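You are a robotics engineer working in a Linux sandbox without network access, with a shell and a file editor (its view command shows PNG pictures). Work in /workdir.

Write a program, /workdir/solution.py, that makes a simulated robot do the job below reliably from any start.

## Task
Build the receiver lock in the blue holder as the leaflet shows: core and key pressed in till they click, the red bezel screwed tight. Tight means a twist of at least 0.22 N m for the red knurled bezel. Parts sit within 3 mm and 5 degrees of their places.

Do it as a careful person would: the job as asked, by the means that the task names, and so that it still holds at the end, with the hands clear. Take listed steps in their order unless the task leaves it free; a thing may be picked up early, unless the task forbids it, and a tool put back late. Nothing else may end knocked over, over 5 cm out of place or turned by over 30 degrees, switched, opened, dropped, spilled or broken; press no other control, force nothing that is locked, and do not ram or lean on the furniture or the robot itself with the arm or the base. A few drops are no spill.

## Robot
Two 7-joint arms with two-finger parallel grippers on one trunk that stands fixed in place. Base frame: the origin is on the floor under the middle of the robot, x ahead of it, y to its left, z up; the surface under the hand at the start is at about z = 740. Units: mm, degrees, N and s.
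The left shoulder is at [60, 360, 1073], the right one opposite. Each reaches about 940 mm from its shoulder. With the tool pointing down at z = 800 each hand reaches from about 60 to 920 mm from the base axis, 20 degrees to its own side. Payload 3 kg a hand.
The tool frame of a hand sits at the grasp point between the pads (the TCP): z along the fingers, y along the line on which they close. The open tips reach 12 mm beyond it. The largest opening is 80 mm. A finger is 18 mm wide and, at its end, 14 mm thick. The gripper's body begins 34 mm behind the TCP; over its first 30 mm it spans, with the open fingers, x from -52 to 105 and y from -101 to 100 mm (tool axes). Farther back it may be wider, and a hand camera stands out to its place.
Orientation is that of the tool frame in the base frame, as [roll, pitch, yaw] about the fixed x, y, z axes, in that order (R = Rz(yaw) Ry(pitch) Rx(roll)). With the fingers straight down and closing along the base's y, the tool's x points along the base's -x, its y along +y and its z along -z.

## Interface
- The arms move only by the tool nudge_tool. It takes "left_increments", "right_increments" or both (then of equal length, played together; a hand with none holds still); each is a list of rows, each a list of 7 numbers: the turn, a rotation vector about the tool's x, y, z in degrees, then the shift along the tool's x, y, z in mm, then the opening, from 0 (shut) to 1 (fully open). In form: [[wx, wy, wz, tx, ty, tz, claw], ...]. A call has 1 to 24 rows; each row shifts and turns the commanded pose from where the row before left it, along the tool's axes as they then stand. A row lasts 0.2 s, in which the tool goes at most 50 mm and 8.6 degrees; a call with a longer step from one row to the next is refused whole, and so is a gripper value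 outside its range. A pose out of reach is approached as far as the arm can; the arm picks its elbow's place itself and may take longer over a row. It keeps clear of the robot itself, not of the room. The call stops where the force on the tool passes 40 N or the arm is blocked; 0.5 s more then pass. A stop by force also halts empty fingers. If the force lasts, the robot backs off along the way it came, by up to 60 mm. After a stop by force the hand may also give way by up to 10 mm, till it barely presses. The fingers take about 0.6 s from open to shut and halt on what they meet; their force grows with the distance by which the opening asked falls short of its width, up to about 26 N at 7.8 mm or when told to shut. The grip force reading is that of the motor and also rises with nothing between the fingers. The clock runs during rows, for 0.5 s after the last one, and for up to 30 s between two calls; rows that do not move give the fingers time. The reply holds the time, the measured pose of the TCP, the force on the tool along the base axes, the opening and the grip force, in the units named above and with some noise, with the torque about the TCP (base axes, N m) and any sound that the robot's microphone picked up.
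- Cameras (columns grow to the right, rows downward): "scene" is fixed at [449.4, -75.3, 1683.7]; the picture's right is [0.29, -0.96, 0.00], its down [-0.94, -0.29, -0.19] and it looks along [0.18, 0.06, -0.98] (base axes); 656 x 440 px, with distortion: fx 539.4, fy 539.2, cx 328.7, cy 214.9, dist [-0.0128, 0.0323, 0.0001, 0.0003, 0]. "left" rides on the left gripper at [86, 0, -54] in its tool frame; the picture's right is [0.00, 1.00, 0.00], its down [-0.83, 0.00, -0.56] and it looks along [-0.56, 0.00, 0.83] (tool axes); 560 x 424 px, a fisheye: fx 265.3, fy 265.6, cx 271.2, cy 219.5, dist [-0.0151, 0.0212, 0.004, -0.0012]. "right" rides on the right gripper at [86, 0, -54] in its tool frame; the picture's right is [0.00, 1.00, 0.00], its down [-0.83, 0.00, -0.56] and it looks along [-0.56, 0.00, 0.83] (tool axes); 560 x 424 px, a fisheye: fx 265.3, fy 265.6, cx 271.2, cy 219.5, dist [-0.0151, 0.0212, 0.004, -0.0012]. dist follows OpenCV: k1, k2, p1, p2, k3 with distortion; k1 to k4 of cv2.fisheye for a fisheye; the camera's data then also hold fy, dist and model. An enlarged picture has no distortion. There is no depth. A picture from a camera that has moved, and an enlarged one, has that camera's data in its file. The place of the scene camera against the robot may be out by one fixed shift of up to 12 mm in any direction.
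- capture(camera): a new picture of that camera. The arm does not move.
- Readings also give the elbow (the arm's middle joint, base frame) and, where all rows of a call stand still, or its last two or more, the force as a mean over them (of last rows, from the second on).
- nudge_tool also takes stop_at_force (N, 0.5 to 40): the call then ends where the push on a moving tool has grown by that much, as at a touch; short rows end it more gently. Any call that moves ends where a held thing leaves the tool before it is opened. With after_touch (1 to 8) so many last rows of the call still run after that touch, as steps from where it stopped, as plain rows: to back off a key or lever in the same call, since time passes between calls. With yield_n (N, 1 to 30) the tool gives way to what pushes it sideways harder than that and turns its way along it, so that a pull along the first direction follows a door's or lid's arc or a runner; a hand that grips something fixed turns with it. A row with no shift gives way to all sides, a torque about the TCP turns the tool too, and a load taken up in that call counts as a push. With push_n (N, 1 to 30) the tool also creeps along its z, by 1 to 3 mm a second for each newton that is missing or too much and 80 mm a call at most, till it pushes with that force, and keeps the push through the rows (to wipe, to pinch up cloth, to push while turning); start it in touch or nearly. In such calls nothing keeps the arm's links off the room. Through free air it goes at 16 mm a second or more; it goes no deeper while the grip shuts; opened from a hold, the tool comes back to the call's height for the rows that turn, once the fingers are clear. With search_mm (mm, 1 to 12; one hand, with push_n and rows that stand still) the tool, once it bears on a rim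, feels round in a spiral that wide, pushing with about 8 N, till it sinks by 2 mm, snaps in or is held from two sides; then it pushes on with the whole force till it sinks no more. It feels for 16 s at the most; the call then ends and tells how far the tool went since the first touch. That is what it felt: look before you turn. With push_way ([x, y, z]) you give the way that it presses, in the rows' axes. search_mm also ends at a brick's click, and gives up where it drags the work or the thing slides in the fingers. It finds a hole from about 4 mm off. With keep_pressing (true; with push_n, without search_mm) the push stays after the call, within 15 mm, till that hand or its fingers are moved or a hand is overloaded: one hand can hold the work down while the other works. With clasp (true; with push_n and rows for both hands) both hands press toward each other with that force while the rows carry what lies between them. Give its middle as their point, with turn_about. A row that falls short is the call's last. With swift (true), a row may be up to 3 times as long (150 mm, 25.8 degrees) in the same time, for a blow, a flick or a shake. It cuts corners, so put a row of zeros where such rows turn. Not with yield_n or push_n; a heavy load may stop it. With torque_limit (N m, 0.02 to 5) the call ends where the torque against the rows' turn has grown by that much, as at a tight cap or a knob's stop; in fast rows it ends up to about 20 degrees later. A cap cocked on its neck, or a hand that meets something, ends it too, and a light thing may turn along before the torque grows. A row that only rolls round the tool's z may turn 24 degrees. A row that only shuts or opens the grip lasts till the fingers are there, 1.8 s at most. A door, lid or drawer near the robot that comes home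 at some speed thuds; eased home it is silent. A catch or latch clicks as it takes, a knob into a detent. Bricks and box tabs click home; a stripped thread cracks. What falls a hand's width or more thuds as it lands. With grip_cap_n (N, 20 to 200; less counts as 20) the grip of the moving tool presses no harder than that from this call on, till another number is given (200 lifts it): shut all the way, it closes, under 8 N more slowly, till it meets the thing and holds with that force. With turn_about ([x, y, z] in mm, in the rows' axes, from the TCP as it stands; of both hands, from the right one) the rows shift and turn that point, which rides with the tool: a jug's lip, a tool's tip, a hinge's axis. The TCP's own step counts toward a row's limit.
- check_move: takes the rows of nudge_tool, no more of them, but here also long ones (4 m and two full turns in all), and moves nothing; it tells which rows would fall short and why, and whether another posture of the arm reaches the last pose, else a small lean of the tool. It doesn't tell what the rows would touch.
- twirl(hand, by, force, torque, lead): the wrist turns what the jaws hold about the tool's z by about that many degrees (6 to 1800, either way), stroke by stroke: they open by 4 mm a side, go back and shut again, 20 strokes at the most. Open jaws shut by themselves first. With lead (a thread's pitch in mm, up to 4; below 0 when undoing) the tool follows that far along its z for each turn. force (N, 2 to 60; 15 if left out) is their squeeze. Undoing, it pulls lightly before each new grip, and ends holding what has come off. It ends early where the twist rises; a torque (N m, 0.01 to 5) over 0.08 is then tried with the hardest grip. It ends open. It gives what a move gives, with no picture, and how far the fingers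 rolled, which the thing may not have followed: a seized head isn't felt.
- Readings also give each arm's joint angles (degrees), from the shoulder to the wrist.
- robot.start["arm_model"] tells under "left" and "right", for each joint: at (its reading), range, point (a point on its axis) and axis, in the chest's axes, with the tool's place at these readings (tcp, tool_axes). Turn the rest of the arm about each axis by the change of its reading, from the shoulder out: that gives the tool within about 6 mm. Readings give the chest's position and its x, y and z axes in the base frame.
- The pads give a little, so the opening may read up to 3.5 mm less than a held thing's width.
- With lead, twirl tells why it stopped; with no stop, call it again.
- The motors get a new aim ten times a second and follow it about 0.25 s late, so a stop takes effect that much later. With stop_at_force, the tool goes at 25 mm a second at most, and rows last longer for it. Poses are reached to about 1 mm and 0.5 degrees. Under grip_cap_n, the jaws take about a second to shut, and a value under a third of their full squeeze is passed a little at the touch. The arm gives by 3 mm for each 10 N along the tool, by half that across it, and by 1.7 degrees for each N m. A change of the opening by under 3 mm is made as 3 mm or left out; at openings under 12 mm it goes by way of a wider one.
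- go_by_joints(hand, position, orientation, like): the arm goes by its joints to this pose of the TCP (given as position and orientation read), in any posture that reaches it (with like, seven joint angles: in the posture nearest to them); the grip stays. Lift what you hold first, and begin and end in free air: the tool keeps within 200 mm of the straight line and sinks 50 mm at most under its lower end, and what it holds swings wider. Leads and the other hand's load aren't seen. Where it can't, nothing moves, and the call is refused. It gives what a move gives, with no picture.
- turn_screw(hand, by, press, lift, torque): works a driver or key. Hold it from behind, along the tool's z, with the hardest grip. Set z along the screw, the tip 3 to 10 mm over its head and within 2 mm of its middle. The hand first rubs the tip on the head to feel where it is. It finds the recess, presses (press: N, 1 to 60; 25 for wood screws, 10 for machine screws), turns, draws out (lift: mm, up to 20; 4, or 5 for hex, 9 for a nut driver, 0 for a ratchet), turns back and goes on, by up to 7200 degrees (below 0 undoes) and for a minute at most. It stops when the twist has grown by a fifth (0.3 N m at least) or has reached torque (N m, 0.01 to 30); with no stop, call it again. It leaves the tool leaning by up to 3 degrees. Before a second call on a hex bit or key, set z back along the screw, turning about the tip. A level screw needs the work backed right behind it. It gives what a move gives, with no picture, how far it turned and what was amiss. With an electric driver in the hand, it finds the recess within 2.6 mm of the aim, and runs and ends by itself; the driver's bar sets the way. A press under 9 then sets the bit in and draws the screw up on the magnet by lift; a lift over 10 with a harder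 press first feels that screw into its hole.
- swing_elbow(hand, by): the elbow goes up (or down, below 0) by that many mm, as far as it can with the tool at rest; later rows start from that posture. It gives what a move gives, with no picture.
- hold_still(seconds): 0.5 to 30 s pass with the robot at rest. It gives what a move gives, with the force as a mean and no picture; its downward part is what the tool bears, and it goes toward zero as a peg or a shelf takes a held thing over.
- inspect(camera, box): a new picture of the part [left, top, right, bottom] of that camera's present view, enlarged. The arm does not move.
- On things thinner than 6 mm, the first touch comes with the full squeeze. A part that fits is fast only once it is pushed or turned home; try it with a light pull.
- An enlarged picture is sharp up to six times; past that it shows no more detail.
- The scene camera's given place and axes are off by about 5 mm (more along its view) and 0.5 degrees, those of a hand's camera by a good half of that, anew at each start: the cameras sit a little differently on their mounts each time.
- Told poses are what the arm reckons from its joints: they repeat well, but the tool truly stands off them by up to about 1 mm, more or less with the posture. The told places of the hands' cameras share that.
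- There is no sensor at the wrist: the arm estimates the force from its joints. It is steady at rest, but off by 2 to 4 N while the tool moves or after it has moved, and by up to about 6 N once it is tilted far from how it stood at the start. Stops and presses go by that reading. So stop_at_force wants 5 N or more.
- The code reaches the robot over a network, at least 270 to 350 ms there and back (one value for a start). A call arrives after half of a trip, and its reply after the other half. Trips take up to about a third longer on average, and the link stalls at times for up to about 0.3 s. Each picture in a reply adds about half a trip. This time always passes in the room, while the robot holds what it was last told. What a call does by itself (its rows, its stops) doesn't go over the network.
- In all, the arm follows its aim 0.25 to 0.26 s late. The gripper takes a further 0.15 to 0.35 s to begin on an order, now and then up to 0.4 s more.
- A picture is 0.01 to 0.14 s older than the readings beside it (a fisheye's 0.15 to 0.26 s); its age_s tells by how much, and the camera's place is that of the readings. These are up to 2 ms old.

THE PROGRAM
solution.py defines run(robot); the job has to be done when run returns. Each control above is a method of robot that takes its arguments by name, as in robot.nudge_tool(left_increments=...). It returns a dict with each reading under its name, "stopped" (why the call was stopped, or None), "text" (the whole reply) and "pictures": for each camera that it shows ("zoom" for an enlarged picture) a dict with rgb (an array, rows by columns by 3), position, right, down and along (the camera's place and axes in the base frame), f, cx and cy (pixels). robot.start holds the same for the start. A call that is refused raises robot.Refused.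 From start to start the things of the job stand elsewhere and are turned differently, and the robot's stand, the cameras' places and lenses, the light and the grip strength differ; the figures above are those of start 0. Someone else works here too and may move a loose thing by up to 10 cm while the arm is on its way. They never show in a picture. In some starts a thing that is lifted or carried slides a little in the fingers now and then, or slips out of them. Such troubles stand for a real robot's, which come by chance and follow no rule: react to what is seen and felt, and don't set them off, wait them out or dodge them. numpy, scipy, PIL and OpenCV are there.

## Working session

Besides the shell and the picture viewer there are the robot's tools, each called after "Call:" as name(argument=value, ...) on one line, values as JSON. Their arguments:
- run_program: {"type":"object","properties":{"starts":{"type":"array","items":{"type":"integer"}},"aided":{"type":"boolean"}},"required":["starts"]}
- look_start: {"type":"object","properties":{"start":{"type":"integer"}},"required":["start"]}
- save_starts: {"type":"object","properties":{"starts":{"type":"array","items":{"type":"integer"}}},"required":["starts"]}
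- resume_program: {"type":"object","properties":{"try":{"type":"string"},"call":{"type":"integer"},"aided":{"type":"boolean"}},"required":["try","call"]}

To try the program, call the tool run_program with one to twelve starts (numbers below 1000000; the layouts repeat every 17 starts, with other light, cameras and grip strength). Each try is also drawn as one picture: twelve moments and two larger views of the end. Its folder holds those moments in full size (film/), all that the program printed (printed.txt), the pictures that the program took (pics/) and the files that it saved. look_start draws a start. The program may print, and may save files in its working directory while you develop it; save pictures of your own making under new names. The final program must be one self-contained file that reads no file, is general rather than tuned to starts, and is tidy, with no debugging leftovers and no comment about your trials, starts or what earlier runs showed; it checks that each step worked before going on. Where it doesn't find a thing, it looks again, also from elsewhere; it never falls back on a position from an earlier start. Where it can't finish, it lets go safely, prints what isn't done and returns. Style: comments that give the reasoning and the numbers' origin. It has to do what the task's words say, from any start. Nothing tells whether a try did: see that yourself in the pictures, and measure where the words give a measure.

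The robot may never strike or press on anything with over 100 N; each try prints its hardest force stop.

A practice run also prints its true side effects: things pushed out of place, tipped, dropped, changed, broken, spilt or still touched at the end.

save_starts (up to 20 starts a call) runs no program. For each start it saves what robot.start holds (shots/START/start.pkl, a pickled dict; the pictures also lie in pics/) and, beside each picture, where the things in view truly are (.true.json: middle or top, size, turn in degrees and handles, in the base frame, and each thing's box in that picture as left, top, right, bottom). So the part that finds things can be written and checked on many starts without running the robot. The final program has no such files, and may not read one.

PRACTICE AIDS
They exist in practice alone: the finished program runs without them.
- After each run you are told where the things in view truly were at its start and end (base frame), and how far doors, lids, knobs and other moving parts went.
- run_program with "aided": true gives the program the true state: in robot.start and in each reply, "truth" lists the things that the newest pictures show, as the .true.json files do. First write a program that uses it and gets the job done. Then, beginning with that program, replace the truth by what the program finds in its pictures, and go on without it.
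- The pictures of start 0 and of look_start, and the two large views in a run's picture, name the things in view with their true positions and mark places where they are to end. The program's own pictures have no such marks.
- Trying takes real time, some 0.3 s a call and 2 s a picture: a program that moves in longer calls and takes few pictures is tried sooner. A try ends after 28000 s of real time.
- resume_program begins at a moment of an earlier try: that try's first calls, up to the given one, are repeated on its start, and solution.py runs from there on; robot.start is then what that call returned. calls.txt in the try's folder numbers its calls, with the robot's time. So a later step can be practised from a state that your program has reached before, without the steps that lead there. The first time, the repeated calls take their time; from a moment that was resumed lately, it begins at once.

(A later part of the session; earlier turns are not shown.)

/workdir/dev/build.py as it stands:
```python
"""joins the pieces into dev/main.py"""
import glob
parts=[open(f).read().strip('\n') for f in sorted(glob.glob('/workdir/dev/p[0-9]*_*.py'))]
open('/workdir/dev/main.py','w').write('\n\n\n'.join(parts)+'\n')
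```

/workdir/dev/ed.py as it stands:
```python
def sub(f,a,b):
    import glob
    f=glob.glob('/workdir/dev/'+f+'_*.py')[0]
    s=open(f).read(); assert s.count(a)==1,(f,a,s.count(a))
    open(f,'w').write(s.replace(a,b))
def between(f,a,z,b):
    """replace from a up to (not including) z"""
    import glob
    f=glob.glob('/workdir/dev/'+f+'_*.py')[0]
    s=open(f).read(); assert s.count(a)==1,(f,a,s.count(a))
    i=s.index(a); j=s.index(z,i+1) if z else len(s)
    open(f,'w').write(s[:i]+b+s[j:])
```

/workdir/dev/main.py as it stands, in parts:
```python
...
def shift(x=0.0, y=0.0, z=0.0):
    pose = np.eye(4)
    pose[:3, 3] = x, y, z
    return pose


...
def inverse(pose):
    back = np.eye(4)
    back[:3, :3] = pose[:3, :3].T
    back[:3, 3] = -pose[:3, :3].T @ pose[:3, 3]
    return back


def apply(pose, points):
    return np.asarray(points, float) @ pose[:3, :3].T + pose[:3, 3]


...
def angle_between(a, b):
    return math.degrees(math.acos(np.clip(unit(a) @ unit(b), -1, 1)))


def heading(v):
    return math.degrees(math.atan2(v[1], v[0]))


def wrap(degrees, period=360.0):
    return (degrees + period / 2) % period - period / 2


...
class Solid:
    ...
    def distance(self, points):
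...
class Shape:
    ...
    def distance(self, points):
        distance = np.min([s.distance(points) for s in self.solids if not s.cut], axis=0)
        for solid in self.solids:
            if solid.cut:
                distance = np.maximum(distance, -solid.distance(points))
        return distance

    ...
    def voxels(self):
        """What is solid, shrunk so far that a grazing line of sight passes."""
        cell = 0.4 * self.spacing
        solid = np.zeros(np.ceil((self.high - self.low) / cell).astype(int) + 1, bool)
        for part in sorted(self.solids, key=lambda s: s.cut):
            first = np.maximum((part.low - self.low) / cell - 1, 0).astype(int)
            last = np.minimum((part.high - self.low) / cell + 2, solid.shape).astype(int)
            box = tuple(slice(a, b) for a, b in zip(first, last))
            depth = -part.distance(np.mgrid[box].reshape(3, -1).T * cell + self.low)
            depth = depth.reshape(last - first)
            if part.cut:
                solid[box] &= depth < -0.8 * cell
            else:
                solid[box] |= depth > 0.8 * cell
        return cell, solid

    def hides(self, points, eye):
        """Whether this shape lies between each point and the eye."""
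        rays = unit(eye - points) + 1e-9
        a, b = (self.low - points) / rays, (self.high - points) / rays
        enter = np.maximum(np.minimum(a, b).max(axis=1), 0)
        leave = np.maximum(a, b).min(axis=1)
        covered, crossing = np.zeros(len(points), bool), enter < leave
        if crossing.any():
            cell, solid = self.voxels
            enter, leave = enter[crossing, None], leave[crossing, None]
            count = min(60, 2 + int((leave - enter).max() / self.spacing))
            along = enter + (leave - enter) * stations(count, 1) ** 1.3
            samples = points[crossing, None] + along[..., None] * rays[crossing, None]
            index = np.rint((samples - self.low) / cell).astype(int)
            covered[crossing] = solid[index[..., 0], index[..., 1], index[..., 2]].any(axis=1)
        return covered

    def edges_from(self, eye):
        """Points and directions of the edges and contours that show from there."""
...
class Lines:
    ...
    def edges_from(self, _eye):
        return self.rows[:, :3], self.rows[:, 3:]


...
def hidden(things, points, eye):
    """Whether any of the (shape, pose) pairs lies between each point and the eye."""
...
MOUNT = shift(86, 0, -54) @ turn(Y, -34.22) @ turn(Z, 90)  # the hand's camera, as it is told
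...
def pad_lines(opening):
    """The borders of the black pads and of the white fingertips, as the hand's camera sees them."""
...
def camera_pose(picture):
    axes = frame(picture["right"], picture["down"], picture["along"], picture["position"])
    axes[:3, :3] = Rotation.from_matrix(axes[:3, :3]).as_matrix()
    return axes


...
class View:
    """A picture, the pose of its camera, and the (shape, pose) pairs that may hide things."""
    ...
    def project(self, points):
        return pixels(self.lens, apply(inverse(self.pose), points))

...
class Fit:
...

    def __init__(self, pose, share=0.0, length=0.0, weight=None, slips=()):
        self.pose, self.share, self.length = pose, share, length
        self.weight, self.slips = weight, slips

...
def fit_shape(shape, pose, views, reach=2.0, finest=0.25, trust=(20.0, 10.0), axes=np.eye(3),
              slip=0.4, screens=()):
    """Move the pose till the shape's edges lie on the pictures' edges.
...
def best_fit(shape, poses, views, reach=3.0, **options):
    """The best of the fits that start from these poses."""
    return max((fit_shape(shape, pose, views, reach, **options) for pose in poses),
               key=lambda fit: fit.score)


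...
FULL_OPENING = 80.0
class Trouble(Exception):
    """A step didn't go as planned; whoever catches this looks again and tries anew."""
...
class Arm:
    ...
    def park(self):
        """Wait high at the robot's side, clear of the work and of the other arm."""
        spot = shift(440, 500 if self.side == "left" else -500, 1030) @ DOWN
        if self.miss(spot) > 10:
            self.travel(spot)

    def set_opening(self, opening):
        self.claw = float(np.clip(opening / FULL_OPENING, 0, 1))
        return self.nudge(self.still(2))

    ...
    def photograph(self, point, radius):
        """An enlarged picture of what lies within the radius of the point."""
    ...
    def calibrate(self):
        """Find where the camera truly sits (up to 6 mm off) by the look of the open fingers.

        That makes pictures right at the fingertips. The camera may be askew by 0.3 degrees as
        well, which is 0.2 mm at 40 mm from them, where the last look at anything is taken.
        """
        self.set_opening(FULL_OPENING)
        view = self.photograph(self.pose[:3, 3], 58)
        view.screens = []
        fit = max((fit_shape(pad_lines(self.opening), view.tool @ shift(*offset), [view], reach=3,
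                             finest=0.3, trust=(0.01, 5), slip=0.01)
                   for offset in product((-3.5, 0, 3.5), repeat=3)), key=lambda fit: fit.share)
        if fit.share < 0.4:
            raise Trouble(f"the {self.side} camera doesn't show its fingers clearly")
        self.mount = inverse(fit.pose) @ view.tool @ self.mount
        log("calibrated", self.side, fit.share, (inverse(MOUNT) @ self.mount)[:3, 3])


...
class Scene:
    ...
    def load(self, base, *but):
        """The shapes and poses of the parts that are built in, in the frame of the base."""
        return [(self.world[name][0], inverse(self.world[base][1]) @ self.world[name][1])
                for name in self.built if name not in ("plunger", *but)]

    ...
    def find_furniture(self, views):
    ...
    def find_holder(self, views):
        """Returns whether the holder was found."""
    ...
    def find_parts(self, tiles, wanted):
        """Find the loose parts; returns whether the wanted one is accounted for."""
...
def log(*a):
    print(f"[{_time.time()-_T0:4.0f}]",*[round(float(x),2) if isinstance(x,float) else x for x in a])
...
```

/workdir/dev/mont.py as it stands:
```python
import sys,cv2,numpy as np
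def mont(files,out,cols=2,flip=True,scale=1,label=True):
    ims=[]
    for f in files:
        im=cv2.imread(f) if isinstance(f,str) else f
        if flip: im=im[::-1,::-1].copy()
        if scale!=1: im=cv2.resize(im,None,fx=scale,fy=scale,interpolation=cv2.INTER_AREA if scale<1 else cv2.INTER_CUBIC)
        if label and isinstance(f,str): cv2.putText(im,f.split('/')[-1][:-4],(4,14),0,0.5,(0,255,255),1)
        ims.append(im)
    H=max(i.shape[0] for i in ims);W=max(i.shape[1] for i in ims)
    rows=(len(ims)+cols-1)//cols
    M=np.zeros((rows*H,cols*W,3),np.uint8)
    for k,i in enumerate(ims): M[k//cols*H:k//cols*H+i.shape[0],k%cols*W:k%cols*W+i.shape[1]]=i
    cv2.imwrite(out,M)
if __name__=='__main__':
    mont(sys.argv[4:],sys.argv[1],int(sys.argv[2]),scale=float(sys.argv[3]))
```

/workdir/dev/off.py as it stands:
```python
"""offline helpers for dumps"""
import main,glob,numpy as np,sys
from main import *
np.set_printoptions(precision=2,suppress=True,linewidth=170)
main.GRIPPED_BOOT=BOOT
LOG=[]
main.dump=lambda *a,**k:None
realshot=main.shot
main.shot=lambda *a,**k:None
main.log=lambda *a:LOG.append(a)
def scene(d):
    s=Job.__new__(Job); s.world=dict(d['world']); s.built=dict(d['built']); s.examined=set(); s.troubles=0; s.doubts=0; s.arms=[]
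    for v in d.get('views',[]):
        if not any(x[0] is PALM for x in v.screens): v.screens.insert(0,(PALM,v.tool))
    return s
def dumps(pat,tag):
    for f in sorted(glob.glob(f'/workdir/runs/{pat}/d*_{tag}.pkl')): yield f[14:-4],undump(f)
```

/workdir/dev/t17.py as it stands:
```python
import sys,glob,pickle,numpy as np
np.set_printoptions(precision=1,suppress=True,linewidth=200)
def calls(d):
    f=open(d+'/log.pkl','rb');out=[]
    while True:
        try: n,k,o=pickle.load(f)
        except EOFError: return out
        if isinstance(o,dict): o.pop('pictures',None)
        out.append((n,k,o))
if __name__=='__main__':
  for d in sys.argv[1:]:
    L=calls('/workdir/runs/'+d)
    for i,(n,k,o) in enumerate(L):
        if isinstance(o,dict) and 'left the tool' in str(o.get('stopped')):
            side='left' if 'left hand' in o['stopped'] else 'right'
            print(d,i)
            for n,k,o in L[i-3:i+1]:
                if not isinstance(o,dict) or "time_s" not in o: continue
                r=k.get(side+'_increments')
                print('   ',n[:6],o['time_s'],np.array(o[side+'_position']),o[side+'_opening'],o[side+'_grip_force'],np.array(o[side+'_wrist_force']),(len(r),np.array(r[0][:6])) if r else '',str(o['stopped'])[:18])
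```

View /workdir/tmp/m.png

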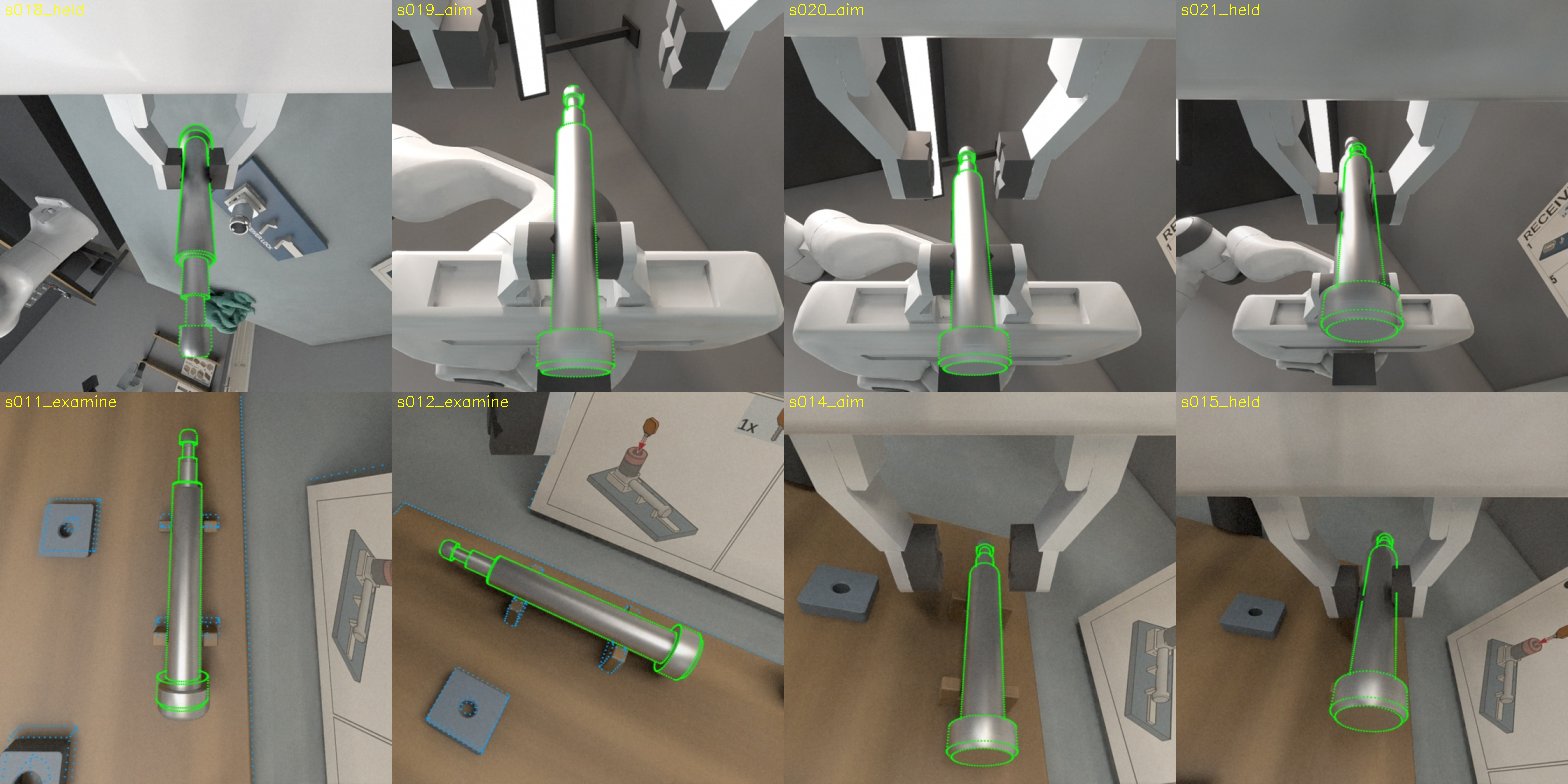

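```bash
cd /workdir; R=runs; python3 dev/mont.py tmp/m.png 3 1 $R/022_start12/s017_held.jpg $R/022_start12/s021_held.jpg  $R/022_start14/s015_held.jpg; cat > dev/t23.py <<'E'
from off import *
from t17 import calls
import re
# in-hand and aim estimates against the truth
for run in sorted(glob.glob('/workdir/runs/022_start*')):
    L=calls(run); txt=open(run+'/out.txt').read()
    C={int(a):int(b) for a,b in re.findall(r's(\d+)_\w+ c(\d+)',txt)}
    for tag in ('aim','held'):
      for f,d in dumps(run.split('/')[-1],tag):
        part=d['part']
        if part.name!=sys.argv[1]: continue
        c=C.get(d['shot']+1)
        if not c: continue
        T=[t for t in L[c][2].get('truth',[]) if t['name'].endswith(part.name)]
        if not T: continue
        v=d['views'][-1]
        pose=v.tool@d['old'] if tag=='held' else d['world'][part.name][1]
        e=apply(pose,part.shape.middle)-T[0]['centre']
        print(f,'prior err (tool axes)',v.tool[:3,:3].T@e,'ax',v.tool[:3,:3].T@pose[:3,2],round(angle_between(pose[:3,2],Z)-T[0]['tilt'],1),round(wrap(heading(pose[:3,2])+90-T[0]['yaw'],180),1))
E
cd dev; python3 t23.py pin | sort | grep -E 'start(12|14|10|3|15)/'
```

```text
022_start10/d018_aim prior err (tool axes) [-0.3 -0.  -0.8] ax [-1. -0. -0.] -0.4 -2.1
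022_start10/d019_aim prior err (tool axes) [-0.6  0.  -0.2] ax [-1.  0. -0.] -0.4 -2.0
022_start10/d020_held prior err (tool axes) [-0.6 -0.3  0.6] ax [-1.  0. -0.] -0.4 1.9
022_start10/d021_held prior err (tool axes) [ 1.9 -0.3 -1.6] ax [-1.  0. -0.] 0.6 -5.0
022_start10/d022_held prior err (tool axes) [-0.3 -0.3 -0. ] ax [-1.  0. -0.] 0.1 -1.5
022_start10/d023_held prior err (tool axes) [-0.5  0.2  0.2] ax [-1.  0. -0.] -0.2 -8.7
022_start10/d024_aim prior err (tool axes) [ 0.5  0.2 -0.2] ax [ 1. -0.  0.] -0.4 -8.7
022_start10/d025_aim prior err (tool axes) [ 0.4 -0.  -0.5] ax [ 1. -0.  0.] -0.4 -9.4
022_start10/d026_held prior err (tool axes) [ 0.3 -0.1 -1.2] ax [ 1. -0. -0.] -0.3 -9.8
022_start10/d030_aim prior err (tool axes) [0.8 0.1 0.1] ax [ 1. -0. -0.] 0.6 7.0
022_start10/d031_aim prior err (tool axes) [ 0.7  0.4 -0.4] ax [ 1. -0. -0.] 0.3 7.0
022_start10/d032_held prior err (tool axes) [ 0.3  0.1 -1.4] ax [ 1. -0. -0.] 0.1 7.5
022_start10/d036_aim prior err (tool axes) [ 0.9  0.1 -0.8] ax [ 1. -0. -0.] -0.1 -2.9
022_start10/d037_aim prior err (tool axes) [ 0.5  0.2 -0.2] ax [1. 0. 0.] 0.2 -2.9
022_start10/d038_held prior err (tool axes) [ 0.2  0.2 -1.8] ax [1. 0. 0.] 0.0 -2.9
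022_start10/d039_held prior err (tool axes) [ 0.9 -0.  -1.3] ax [ 1.  0. -0.] -0.1 0.7
022_start10/d041_held prior err (tool axes) [ 0.5  0.5 -1. ] ax [ 1.  0. -0.] 0.1 0.1
022_start12/d015_aim prior err (tool axes) [-0.4 -0.1 -0.2] ax [-1.  0. -0.] -0.4 -2.0
022_start12/d016_aim prior err (tool axes) [-0.3 -0.6 -0.2] ax [-1.  0. -0.] -0.3 -2.1
022_start12/d017_held prior err (tool axes) [-0.6 -0.4  0.4] ax [-1. -0. -0.] -0.3 -7.1
022_start12/d018_held prior err (tool axes) [ 0.1  0.5 -0.6] ax [-1. -0. -0.] 0.3 -29.0
022_start12/d019_aim prior err (tool axes) [-0.4 -0.5  0.4] ax [ 1. -0.  0.] 0.3 -29.3
022_start12/d020_aim prior err (tool axes) [ 2.9  2.9 -1.9] ax [ 1. -0. -0.] 0.4 -27.9
022_start12/d021_held prior err (tool axes) [ 3.6  0.5 -3.1] ax [ 1. -0.  0.] 0.5 -28.6
022_start12/d022_held prior err (tool axes) [ 3.6  0.5 -3.1] ax [ 1. -0.  0.] 0.5 -28.6
022_start12/d023_held prior err (tool axes) [ 3.6  0.5 -3.1] ax [ 1. -0.  0.] 0.5 -28.6
022_start12/d024_held prior err (tool axes) [ 3.6  0.5 -3.1] ax [ 1. -0.  0.] 0.5 -28.6
022_start12/d025_held prior err (tool axes) [ 3.6  0.5 -3.1] ax [ 1. -0.  0.] 0.5 -28.6
022_start12/d026_held prior err (tool axes) [ 3.6  0.5 -3.1] ax [ 1. -0.  0.] 0.5 -28.6
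022_start12/d027_held prior err (tool axes) [ 3.6  0.5 -3.1] ax [ 1. -0.  0.] 0.5 -28.6
022_start12/d028_held prior err (tool axes) [ 3.6  0.5 -3.1] ax [ 1. -0.  0.] 0.5 -28.6
022_start12/d029_held prior err (tool axes) [ 3.6  0.5 -3.1] ax [ 1. -0.  0.] 0.5 -28.6
022_start12/d030_held prior err (tool axes) [ 3.6  0.5 -3.1] ax [ 1. -0.  0.] 0.5 -28.6
022_start12/d031_held prior err (tool axes) [ 3.6  0.5 -3.1] ax [ 1. -0.  0.] 0.5 -28.6
022_start12/d032_held prior err (tool axes) [ 3.6  0.5 -3.1] ax [ 1. -0.  0.] 0.5 -28.6
022_start12/d033_held prior err (tool axes) [ 3.6  0.5 -3.1] ax [ 1. -0.  0.] 0.5 -28.6
022_start14/d014_aim prior err (tool axes) [-0.8  2.8 -3. ] ax [1. 0. 0.] -0.2 -2.3
022_start14/d015_aim prior err (tool axes) [ 3.4  2.4 -2.9] ax [ 1. -0. -0.] 0.1 -2.3
022_start14/d016_held prior err (tool axes) [ 3.8  0.3 -3.4] ax [ 1. -0.  0.] -0.1 -10.4
022_start14/d017_held prior err (tool axes) [ 3.8  0.3 -3.4] ax [ 1. -0.  0.] -0.1 -11.4
022_start14/d018_held prior err (tool axes) [ 3.8  0.3 -3.4] ax [ 1. -0.  0.] -0.1 -11.4
022_start14/d019_held prior err (tool axes) [ 3.8  0.3 -3.4] ax [ 1. -0.  0.] -0.1 -12.4
022_start14/d020_held prior err (tool axes) [ 3.8  0.3 -3.4] ax [ 1. -0.  0.] -0.1 -13.4
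022_start14/d021_held prior err (tool axes) [ 3.8  0.3 -3.4] ax [ 1. -0.  0.] -0.1 -13.4
022_start14/d022_held prior err (tool axes) [ 3.8  0.3 -3.4] ax [ 1. -0.  0.] -0.1 -14.4
022_start14/d023_held prior err (tool axes) [ 3.8  0.3 -3.4] ax [ 1. -0.  0.] -0.1 -15.4
022_start14/d024_held prior err (tool axes) [ 3.8  0.3 -3.4] ax [ 1. -0.  0.] -0.1 -16.4
022_start14/d025_held prior err (tool axes) [ 3.8  0.3 -3.4] ax [ 1. -0.  0.] -0.1 -16.4
022_start14/d026_held prior err (tool axes) [ 3.8  0.3 -3.4] ax [ 1. -0.  0.] -0.1 -17.4
022_start14/d027_held prior err (tool axes) [ 3.8  0.3 -3.4] ax [ 1. -0.  0.] -0.1 -18.4
022_start14/d028_held prior err (tool axes) [ 3.8  0.3 -3.4] ax [ 1. -0.  0.] -0.1 -19.4
022_start14/d029_held prior err (tool axes) [ 3.8  0.3 -3.4] ax [ 1. -0.  0.] -0.1 -19.4
022_start15/d014_aim prior err (tool axes) [-0.1 -0.1 -0.4] ax [ 1.  0. -0.] 0.1 -2.1
022_start15/d015_aim prior err (tool axes) [-0.4  0.1 -0.7] ax [1. 0. 0.] 0.0 -2.3
022_start15/d016_held prior err (tool axes) [ 0.4 -0.1 -0.8] ax [1. 0. 0.] 0.2 -24.3
022_start15/d017_held prior err (tool axes) [-0.3 -0.4 -0.5] ax [ 1.  0. -0.] -3.0 89.2
022_start15/d019_held prior err (tool axes) [ 0.  -0.1 -1.8] ax [1. 0. 0.] -0.3 9.5
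022_start3/d014_aim prior err (tool axes) [ 0.1  0.  -0.2] ax [ 1. -0. -0.] -0.3 -1.7
022_start3/d015_aim prior err (tool axes) [ 0.5 -0.4  0.9] ax [1. 0. 0.] -0.2 -1.7
022_start3/d016_held prior err (tool axes) [0.2 0.7 0.2] ax [ 1.  0. -0.] -0.2 -3.7
022_start3/d017_held prior err (tool axes) [-0.5  0.3 -0.1] ax [ 1. -0.  0.] -0.0 21.9
022_start3/d019_held prior err (tool axes) [ 0.2  0.7 -0.8] ax [ 1. -0.  0.] 0.7 44.8
```

View /workdir/tmp/m.png

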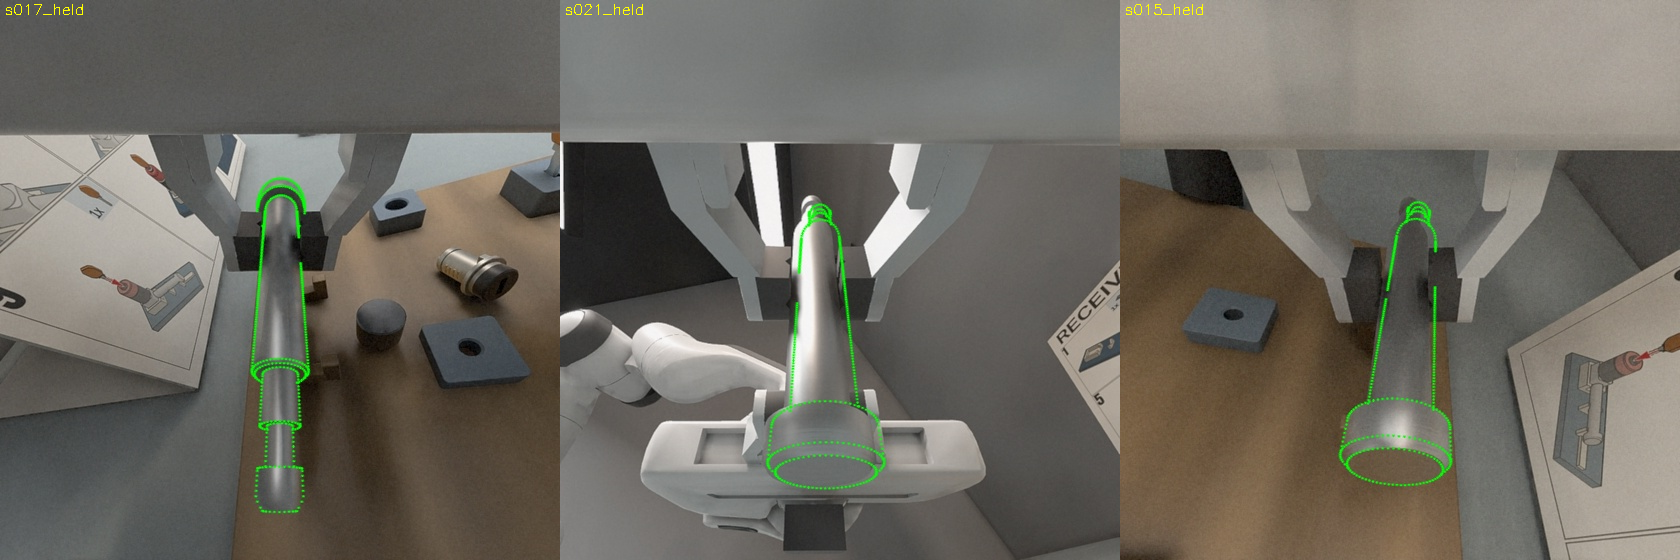

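```bash
cd /workdir; grep -H calibrated runs/02[0-2]_start*/out.txt | sed 's/out.txt:\[ *[0-9]*\] calibrated//; s/runs.//' | paste - - | awk '{$1=$1};1' ; grep -E 'pick|aim |held |lined' runs/022_start14/out.txt | grep -v '^    s' | head -9 | cut -c1-150;  grep -E 'pick|aim |held |lined' runs/022_start12/out.txt | grep -v '^    s' | head -9 | cut -c1-150
```

```text
020_start0/ right 0.75 [-1.84 0.29 -3.24] 020_start0/ left 0.68 [ 1.27 3.39 -2.77]
020_start4/ right 0.85 [-2.53 -0.06 3.11] 020_start4/ left 0.7 [ 1.25 -0.21 -3.49]
020_start6/ right 0.78 [-1. 0.2 1.83] 020_start6/ left 0.73 [-2.26 -1.51 -1.92]
020_start9/ right 0.7 [-1.13 0.74 -2.43] 020_start9/ left 0.75 [-2.46 -0.07 2.53]
021_start0/ right 0.75 [-1.85 0.29 -3.24] 021_start0/ left 0.68 [ 1.27 3.39 -2.77]
021_start1/ right 0.73 [-1.8 2.85 -0.87] 021_start1/ left 0.71 [ 0.14 2.32 -3.62]
021_start2/ right 0.76 [-2.65 1.27 -7.05] 021_start2/ left 0.73 [-0.08 -1.29 2.89]
021_start3/ right 0.8 [-0.45 -3.79 -1.73] 021_start3/ left 0.79 [-1.15 -3.38 -3.56]
021_start5/ right 0.71 [0.59 1.05 0.2 ] 021_start5/ left 0.84 [ 0.34 -2.5 0.03]
021_start6/ right 0.78 [-1. 0.2 1.83] 021_start6/ left 0.73 [-2.26 -1.51 -1.92]
021_start7/ right 0.82 [1.11 0.81 0.58] 021_start7/ left 0.77 [ 0.36 -1.8 -2.16]
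021_start8/ right 0.75 [-1.43 -0.28 -4.76] 021_start8/ left 0.79 [-0.21 1.61 3.69]
022_start1/ right 0.73 [-1.8 2.85 -0.87] 022_start1/ left 0.71 [ 0.14 2.32 -3.61]
022_start10/ right 0.8 [-0.46 2.81 -5.25] 022_start10/ left 0.8 [-0.1 2.24 1.02]
022_start11/ right 0.71 [ 0.18 -1.69 -2.89] 022_start11/ left 0.76 [-0.71 -2.53 4.38]
022_start12/ right 0.52 [4.73 2.36 5.91] 022_start12/ left 0.75 [-0.31 -0. 3.08]
022_start13/ right 0.74 [-1.55 0.51 -2.34] 022_start13/ left 0.75 [-1.4 1.11 0.94]
022_start14/ right 0.76 [ 0.26 -0.51 -3.72] 022_start14/ left 0.48 [-4.05 -1.89 -0.79]
022_start15/ right 0.82 [ 0.2 -1.28 1.7 ] 022_start15/ left 0.81 [ 2.75 0.08 -6.31]
022_start2/ right 0.76 [-2.65 1.27 -7.05] 022_start2/ left 0.73 [-0.08 -1.29 2.9 ]
022_start3/ right 0.8 [-0.46 -3.79 -1.73] 022_start3/ left 0.79 [-1.16 -3.38 -3.56]
022_start5/ right 0.71 [0.59 1.05 0.2 ] 022_start5/ left 0.84 [ 0.34 -2.5 0.03]
022_start6/ right 0.78 [-1. 0.2 1.83] 022_start6/ left 0.73 [-2.26 -1.51 -1.92]
022_start9/ right 0.7 [-1.13 0.74 -2.43] 022_start9/ left 0.75 [-2.46 -0.07 2.53]
[ 240] pick shell left 1.88 40 [-0.68 -0.77 44.82] [ 0.23  0.26 -0.94]
[ 247] aim 0.6 0.6 593.69 [-0.51  0.76 -1.95] [-0.03 -0.07  0.29]
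[ 252] aim 0.59 0.58 551.71 [ 0.23 -0.14  0.04] [ 0.01 -0.05 -0.01]
[ 267] held 0.34 0.26 [ 0.39  1.15 -0.67] [-0.1   1.01  2.24] 29.8 23.7
[ 278] held 0.6 0.37 [-0.78  0.94  0.49] [ 0.63 -0.76 -1.72] 29.8 24.0
[ 291] held 0.63 0.63 [ 0.03  0.08 -0.01] [-0.13  0.05 -0.23] 29.8 24.0
[ 296] lined up [-0.31 -0.03  1.91] [-0.15 -0.25 -0.13] [ 1.2 -1.2 -2.1]
[ 319] pick pin left 0.51 26 [-2.03  2.21 66.  ] [ 0.68 -0.74 -0.  ]
[ 325] aim 0.58 0.58 357.2 [ 0.45 -4.19  0.01] [ 0.28 -0.   -0.02]
[ 206] pick shell left 0.02 40 [ 0.  0. 45.] [ 0.  0. -1.]
[ 219] aim 0.64 0.64 662.15 [ 0.4   0.66 -0.05] [ 0.14 -0.27 -0.06]
[ 226] aim 0.66 0.67 613.63 [-0.02  0.01 -0.11] [-0.03  0.04  0.  ]
[ 242] held 0.55 0.35 [ 0.02 -0.02  0.25] [0.07 0.12 0.04] 29.7 33.8
[ 257] held 0.62 0.36 [-0.15  0.04  0.05] [-0.07 -0.09 -0.13] 29.7 34.1
[ 270] held 0.67 0.36 [ 0.08  0.03 -0.02] [-0.05  0.08 -0.07] 29.7 33.9
[ 277] lined up [-0.24  0.48  1.67] [-0.47  0.16 -0.11] [-0.7  1.1 -1.9]
[ 316] pick pin left 2.12 26 [-1.95  5.67 87.47] [ 0.33 -0.95 -0.01]
[ 323] aim 0.62 0.62 409.97 [-0.49  0.09 -0.13] [ 0.09 -0.   -0.19]
```

```bash
cd /workdir/dev; cat > t24.py <<'E'
from off import *
import pickle,time
def first(run,n=5):
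    f=open(run+'/log.pkl','rb'); return [pickle.load(f) for _ in range(n)]
def cal_views(run):
    for n,k,o in first(run):
        if n=='inspect':
            p=o['pictures']['zoom']; p['rgb']=cv2.imdecode(p['rgb'],1); s=k['camera']
            tool=camera_pose(p)@inverse(MOUNT); tool[:3,3]=o[s+'_position']
            v=View(p,tool@MOUNT); v.tool=tool
            yield s,v,o[s+'_opening']
if __name__=='__main__':
  for run in sorted(glob.glob('/workdir/runs/'+sys.argv[1])):
    for s,view,op in cal_views(run):
        t=time.time(); lines=pad_lines(op)
        fits=[fit_shape(lines, shift(*(view.pose[:3,:3]@o))@view.tool,[view],reach=2.5,finest=0.3,trust=(0.01,8),slip=0.01) for o in product(range(-9,10,3),range(-9,10,3),(-6,0,6))]
        fits.sort(key=lambda f:-f.share); b=fits[0]
        off=lambda f:(inverse(MOUNT)@inverse(f.pose)@view.tool@MOUNT)[:3,3]
        oth=[f for f in fits if np.linalg.norm(off(f)-off(b))>1.5]
        print(run[14:],s,round(b.share,2),off(b),len(fits)-len(oth),'next',round(oth[0].share,2),off(oth[0])-off(b),round(time.time()-t,1),flush=True)
E
(python3 t24.py '022_start1*' > ../tmp/a.txt & python3 t24.py '022_start[2-9]' > ../tmp/b.txt; wait); cat ../tmp/a.txt ../tmp/b.txt
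```

```text
Traceback (most recent call last):
  File "/workdir/dev/t24.py", line 14, in <module>
    for s,view,op in cal_views(run):
                     ~~~~~~~~~^^^^^
  File "/workdir/dev/t24.py", line 9, in cal_views
    tool=camera_pose(p)@inverse(MOUNT); tool[:3,3]=o[s+'_position']
                                                   ~^^^^^^^^^^^^^^^
Traceback (most recent call last):
KeyError: 'right_position'
  File "/workdir/dev/t24.py", line 14, in <module>
    for s,view,op in cal_views(run):
                     ~~~~~~~~~^^^^^
  File "/workdir/dev/t24.py", line 9, in cal_views
    tool=camera_pose(p)@inverse(MOUNT); tool[:3,3]=o[s+'_position']
                                                   ~^^^^^^^^^^^^^^^
KeyError: 'right_position'
```

```bash
cd /workdir/dev; python3 - <<'E'
s=open('t24.py').read()
s=s.replace("    for n,k,o in first(run):\n","    R={}\n    for n,k,o in first(run):\n        R.update(o)\n").replace("o[s+'_","R[s+'_")
open('t24.py','w').write(s)
E
(python3 t24.py '022_start1*' > ../tmp/a.txt & python3 t24.py '022_start[2-9]' > ../tmp/b.txt; wait); cat ../tmp/a.txt ../tmp/b.txt
```

```text
022_start1 right 0.73 [-1.8   2.85 -0.87] 10 next 0.52 [-2.62 -1.54 -4.24] 1.1
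022_start1 left 0.71 [ 0.14  2.33 -3.62] 4 next 0.46 [ 2.47 -1.75 -4.19] 1.1
022_start10 right 0.8 [-0.46  2.81 -5.25] 5 next 0.38 [-2.26  1.65  4.01] 1.1
022_start10 left 0.8 [-0.1   2.25  1.02] 6 next 0.49 [ 2.56 -1.58 -4.29] 1.1
022_start11 right 0.71 [ 0.18 -1.68 -2.88] 5 next 0.51 [-2.48 -1.84 -4.28] 1.1
022_start11 left 0.76 [-0.71 -2.53  4.39] 5 next 0.5 [-1.25  0.97  1.95] 1.1
022_start12 right 0.52 [4.73 2.37 5.92] 4 next 0.47 [-5.03 -0.3   0.27] 1.0
022_start12 left 0.75 [-0.31  0.    3.08] 5 next 0.48 [2.37 1.73 3.71] 1.1
022_start13 right 0.74 [-1.55  0.51 -2.33] 6 next 0.55 [-2.61 -1.65 -4.35] 1.1
022_start13 left 0.75 [-1.4   1.11  0.95] 4 next 0.49 [2.34 1.71 3.78] 1.1
022_start14 right 0.76 [ 0.26 -0.51 -3.71] 5 next 0.53 [-2.5  -1.73 -4.32] 1.1
022_start14 left 0.84 [-6.3  -0.12  3.3 ] 4 next 0.48 [ 2.25 -1.76 -4.09] 1.1
022_start15 right 0.82 [ 0.2  -1.28  1.71] 4 next 0.48 [-2.51 -1.76 -4.07] 1.1
022_start15 left 0.82 [ 2.75  0.08 -6.31] 4 next 0.47 [2.24 1.69 4.13] 1.1
022_start2 right 0.76 [-2.65  1.28 -7.05] 4 next 0.39 [2.48 1.62 4.27] 1.1
022_start2 left 0.73 [-0.08 -1.29  2.9 ] 4 next 0.48 [2.36 1.71 3.83] 1.1
022_start3 right 0.8 [-0.46 -3.79 -1.73] 5 next 0.48 [-2.57 -1.97 -4.32] 1.1
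022_start3 left 0.79 [-1.15 -3.38 -3.56] 3 next 0.47 [ 2.48 -1.64 -4.81] 1.1
022_start5 right 0.71 [0.59 1.05 0.2 ] 4 next 0.5 [-2.44 -1.7  -4.2 ] 1.1
022_start5 left 0.84 [ 0.34 -2.5   0.03] 5 next 0.44 [ 2.53 -1.88 -4.18] 1.1
022_start6 right 0.78 [-1.    0.2   1.83] 5 next 0.52 [-2.6  -1.63 -4.19] 1.0
022_start6 left 0.72 [-2.26 -1.51 -1.91] 4 next 0.47 [ 2.38 -1.93 -4.11] 1.1
022_start9 right 0.7 [-1.13  0.74 -2.43] 4 next 0.47 [-2.55 -1.66 -4.29] 1.1
022_start9 left 0.75 [-2.46 -0.07  2.53] 5 next 0.42 [-2.31  1.57  4.06] 1.1
```

```bash
cd /workdir/dev; sed -i 's/product(range(-9,10,3),range(-9,10,3),(-6,0,6))/product(range(-12,13,3),repeat=3)/; s/trust=(0.01,8)/trust=(0.01,5)/' t24.py; python3 t24.py '022_start1[24]'; cat > t25.py <<'E'
from off import *
import resource,time
rss=lambda:resource.getrusage(resource.RUSAGE_SELF).ru_maxrss//1024
f,d=next(dumps(sys.argv[1],'survey')); s=scene(d); s.mistakes=[]; print('loaded',rss()); t=time.time()
s.find_furniture(d['wide']+d['tiles']); print('furn',rss(),time.time()-t)
s.find_holder(d['wide']+d['tiles']); print('holder',rss(),time.time()-t)
print(s.find_parts(d['tiles'],d['part']),rss(),time.time()-t)
print([ (list(v.tensors),v.rgb.shape) for v in d['wide']+d['tiles']][:4])
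E
python3 t25.py 022_start1; ls ../runs/022_start5/d*aim* | tail -1; python3 - <<'E'
from off import *
f,d=list(dumps('022_start5','aim'))[-1]
v=d['views'][-1]; sh,pose=d['world']['plunger']
P,T=sh.edges_from(apply(inverse(pose),v.eye)); P=apply(pose,P)
print(len(P),[hidden([s],P,v.eye).mean().round(2) for s in v.screens],[hidden([s],P,v.eye).mean().round(2) for s in d['world'].values()],v.project(P).mean(0),v.rgb.shape, apply(inverse(v.tool),apply(pose,sh.middle)))
cv2.imwrite('/workdir/tmp/m.png',v.rgb[...,::-1])
E
```

```text
022_start12 right 0.77 [2.05 3.67 9.73] 9 next 0.52 [ 2.68 -1.31 -3.82] 4.9
022_start12 left 0.75 [-0.31 -0.    3.08] 9 next 0.49 [1.36 1.11 2.07] 5.0
022_start14 right 0.76 [ 0.26 -0.51 -3.71] 11 next 0.53 [-2.5  -1.73 -4.32] 4.9
022_start14 left 0.84 [-6.3  -0.12  3.3 ] 12 next 0.48 [ 2.25 -1.76 -4.09] 5.1
loaded 92
furn 294 4.1113927364349365
holder 358 6.3354058265686035
True 470 43.95230293273926
[([1, 2], (424, 560, 3)), ([1], (424, 560, 3)), ([2, 1], (560, 560, 3)), ([2, 1], (560, 560, 3))]
../runs/022_start5/d048_aim.pkl
217 [np.float64(0.0), np.float64(0.0), np.float64(0.0), np.float64(0.0), np.float64(0.1), np.float64(0.0)] [np.float64(0.0), np.float64(1.0), np.float64(0.0), np.float64(0.0), np.float64(0.0), np.float64(0.0), np.float64(0.0), np.float64(0.0), np.float64(0.0), np.float64(0.0), np.float64(0.0), np.float64(0.0)] [281.64 309.03] (560, 560, 3) [-0.2   0.26 84.26]
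```

View /workdir/tmp/m.png

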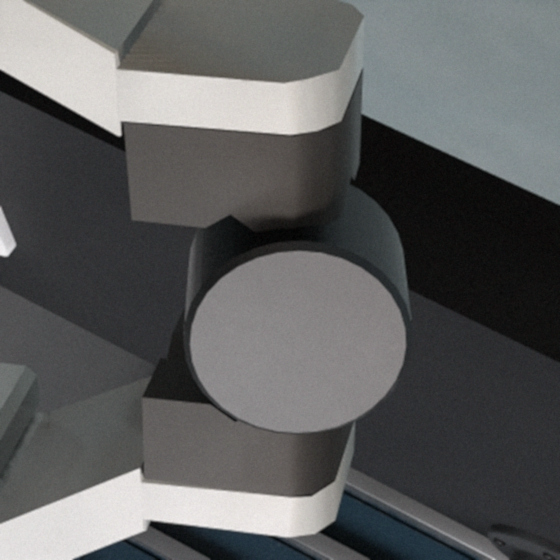

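```bash
cd /workdir/dev; grep -h 'fixtures (' ../runs/022_start*/out.txt | cut -c17-50 | paste - - - - | column -t | head; python3 - <<'E'
from off import *
f,d=list(dumps('022_start5','aim'))[-1]
v=d['views'][-1]; sh,pose=d['world']['plunger']; L=d['world']['leaflet']
print(list(d['world']),L[1],v.eye,pose[:3,3])
E
```

```text
['table', 'leaflet', 'board', 'holder', 'barrel', 'core', 'boot', 'bezel', 'key', 'shell', 'pin', 'plunger'] [[  0.03   1.     0.   974.87]
 [ -1.     0.03   0.   -61.51]
 [  0.    -0.     1.   740.01]
 [  0.     0.     0.     1.  ]] [693.05 -50.01 885.33] [534.36  -2.17 842.95]bash: column: command not found
```

```bash
cd /workdir/dev; cat > e3.py <<'E'
from ed import *
sub('p1','''        leave = np.maximum(a, b).min(axis=1)
''','''        leave = np.minimum(np.maximum(a, b).min(axis=1), np.linalg.norm(eye - points, axis=1))
''')
between('p1','            box = tuple(slice(a, b)','        return cell, solid','''            for x in range(first[0], last[0], 16):  # in slabs, to save memory
                box = np.s_[x:min(x + 16, last[0]), first[1]:last[1], first[2]:last[2]]
                depth = -part.distance(np.mgrid[box].reshape(3, -1).T * cell + self.low)
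                depth = depth.reshape(solid[box].shape)
                if part.cut:
                    solid[box] &= depth < -0.8 * cell
                else:
                    solid[box] |= depth > 0.8 * cell
''')
sub('p3','weight=None, slips=()):','weight=None, slips=(0 * Z,)):')
between('p5','        """Find where the camera truly sits','        self.mount = inverse(fit.pose)','''        """Find where the camera truly sits (up to 10 mm off) by the look of the open fingers.

        That makes pictures right at the fingertips. The camera may be askew by 0.3 degrees as
        well, which is 0.2 mm at 40 mm from them, where the last look at anything is taken.
        The search is dense because there are false fits, with only one finger right, close by.
        """
        self.set_opening(FULL_OPENING)
        view = self.photograph(self.pose[:3, 3], 58)
        view.screens, lines = [], pad_lines(self.opening)
        starts = [view.tool @ shift(*offset) for offset in product(range(-12, 13, 3), repeat=3)]
        fit = best_fit(lines, starts, [view], 2.5, finest=0.3, trust=(0.01, 5), slip=0.01)
        if fit.share < 0.5:
            self.park()
            raise Trouble(f"the {self.side} camera doesn't show its fingers clearly")
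''')
E
python3 e3.py; python3 build.py; python3 t25.py 022_start1 | head -4; cd ..; p(){ echo "--- $1"; sed -n "$2p" runs/022_start$1/out.txt | grep -v swung | grep -v '^    s' | cut -c8-175; }; p 2 452,480; p 11 36,70; p 11 545,585
```

```text
loaded 92
furn 201 3.4386394023895264
holder 242 5.319990158081055
True 470 40.78873658180237
--- 2
at grip [-0.35  0.19 -0.58] [0.5 0.8 1.3]
closed 5.4 28.8 [1.  0.8 1.6]
held 0.56 0.47 [ 0.09 -0.08  0.21] [-0.19 -0.79 -0.66] 5.4 29.2
seating 0.08 0.54
held 0.42 0.39 [-0.52  0.01  0.85] [-0.27  1.7   0.67] 5.4 28.9
holder 0.46 2039.86 [ 0.88 -0.35 -0.13] [-0.07 -0.13 -0.35]
holder last 0.46
lock 0.43 [ 0.08 -0.07 -0.08] [-0.13  0.05 -0.16]
held 0.52 0.39 [-1.5  -0.    1.46] [-0.03 -1.02  0.28] 5.4 29.3
holder 0.52 3624.27 [-0.29 -0.13 -0.13] [-0.19 -0.08  0.08]
holder last 0.61
lock 0.49 [ 0.04 -0.27 -0.11] [-0.3   0.14  0.25]
lined up [ 0.04 -0.21  2.67] [-0.26  0.03  0.06] [1.  1.3 1.3]
call nudge_tool right 960.5 None stopped in row 7 (right hand): the force on the tool changed by as much as was asked; the commanded pose now l
call nudge_tool right 962.8 None stopped in row 7 (right hand): the force on the tool changed by as much as was asked; the commanded pose now l
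lowered 4 [ 0.66 -0.08 21.88] [0.8 1.6 1.4]
call nudge_tool right 969.5 snap stopped in row 2 (right hand): it sank and bears again, or is held from two sides; the commanded pose is now t
SEARCHED [-0.24 -2.68  1.38] [0.5 0.4 2.2] the right tool went since the first touch: [-0.8, -2.6, -20.6]
osition: [0.1, -0.1, 1073.0]
xes: [[1.0, 0.0, 0.0], [0.0, 1.0, 0.0], [0.0, 0.0, 1.0]]
snap
 in row 2 (right hand): it sank and bears again, or is held from two sides; the commanded pose is now the measured one
press 857.2 [0.5 0.4 2.2] 1
press 857.2 [-0.7  0.   5. ] 1
--- 11
near board 0.63 323.08 [-2.02  1.83  3.69]
examined shell 0.57 [806.49 -32.45 775.47] [-0.   -0.28  0.96]
advance [ 114.61 -175.66  -12.94] 16.44
pick shell right 0.38 40 [ 0.22  0.47 44.95] [-0.07 -0.16 -0.98]
aim 0.67 0.67 619.52 [ 0.92 -0.89 -0.11] [-0.33 -0.07 -0.23]
aim 0.67 0.67 572.04 [-0.32  0.17 -0.25] [0.02 0.03 0.02]
at grip [ 0.36 -0.23 -0.09] [-2.1  0.3 -0.5]
closed 29.2 43.2 [-2.   0.4 -0.4]
held 0.58 0.39 [-0.1   0.06  0.21] [ 0.1   0.25 -0.04] 29.2 43.2
seating 0.18 10.23
held 0.62 0.43 [-0.04  0.01  0.02] [-0.01  0.01  0.17] 29.2 42.7
holder 0.7 751.18 [ 1.59  1.78 -0.77] [-0.02  0.08  0.06]
holder last 0.71
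held 0.66 0.44 [ 0.17 -0.01 -0.14] [ 0.03 -0.03 -0.12] 29.2 43.2
holder 0.72 1332.17 [-0.08  0.02 -0.7 ] [0.01 0.05 0.01]
holder last 0.74
lined up [ 0.51 -0.37  1.93] [-0.09 -0.27 -0.39] [-1.1  1.6 -0.7]
call nudge_tool right 105.4 None stopped in row 6 (right hand): the force on the tool changed by as much as was asked; the commanded pose now l
call nudge_tool right 107.8 None stopped in row 8 (right hand): the force on the tool changed by as much as was asked; the commanded pose now l
lowered 2 [0.29 0.31 9.03] [-1.8  1.  -1.7]
SEARCHED [-1.31  0.81  0.63] [ 1.2 -2.5  5.5]  99.5, 2.8, 26.5, -1.3]
lbow: [328.9, -295.9, 1247.0]
oints allow a turn about the tool's z of: [150.0, -240.0]
ht tool went since the first touch: [-1.5, 0.7, -0.1]
osition: [-0.3, 0.0, 1073.1]
xes: [[1.0, 0.0, 0.0001], [0.0, 1.0, 0.0001], [-0.0001, -0.0001, 1.0]]
--- 11
SAVED key calls 524
advance [259.86 -85.29 -53.78] 4.36
pick key right 0.07 15.8 [ 0.  0. 47.] [ 0.  0. -1.]
aim 0.64 0.63 119.24 [-0.86 -1.4   2.07] [0.1  1.4  0.47]
aim 0.69 0.71 97.18 [ 0.8  -1.12  0.76] [ 2.52 -1.52 -0.69]
at grip [-0.29 -0.08 -0.04] [-1.1  0.6  1. ]
closed 5.1 43.5 [-1.1  0.6  1. ]
held 0.59 0.65 [ 0.62  0.07 -0.33] [-0.42 -3.53  1.61] 5.1 43.0
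SLID [ 3.06  0.09 -0.68] [-0.49 -0.75  1.65]
seating 0.15 0.53
held 0.53 0.51 [0.29 0.06 1.98] [ 1.19  0.68 -1.36] 5.1 43.4
holder 0.49 2000.86 [-2.09  1.82 -0.12] [ 0.2  -0.09  1.03]
holder last 0.48
lock 0.46 [-0.47  0.18 -0.3 ] [-0.02  0.42  0.37]
held 0.53 0.57 [-1.26  0.15  1.86] [-0.43  0.26 -0.32] 5.1 43.0
holder 0.58 3658.82 [0.65 0.27 0.23] [ 0.36  0.19 -0.44]
holder last 0.65
lock 0.52 [-0.39 -0.1  -0.22] [-0.26  0.19  0.54]
lined up [ 0.23 -0.74  2.13] [ 0.04 -0.07 -0.07] [-0.6  0.7  0.2]
call nudge_tool right 1188.4 None stopped in row 6 (right hand): the force on the tool changed by as much as was asked; the commanded pose now l
call nudge_tool right 1190.6 None stopped in row 7 (right hand): the force on the tool changed by as much as was asked; the commanded pose now l
lowered 4 [ 0.97 -0.48 24.43] [-0.6  0.6  0.7]
call nudge_tool right 1195.8 snap stopped in row 2 (right hand): it sank and bears again, or is held from two sides; the commanded pose is now t
SEARCHED [ 1.27 -1.58  3.93] [-0.5  0.2  2.1] 
ht tool went since the first touch: [0.3, -1.1, -19.9]
osition: [-0.2, 0.1, 1073.1]
xes: [[1.0, 0.0, 0.0], [0.0, 1.0, 0.0], [0.0, 0.0, 1.0]]
snap
 in row 2 (right hand): it sank and bears again, or is held from two sides; the commanded pose is now the measured one
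press 859.6 [-0.5  0.2  2.1] 1
press 859.6 [-1.3  0.6  3.1] 1
press 859.3 [-2.4  0.4  6. ] 1
```

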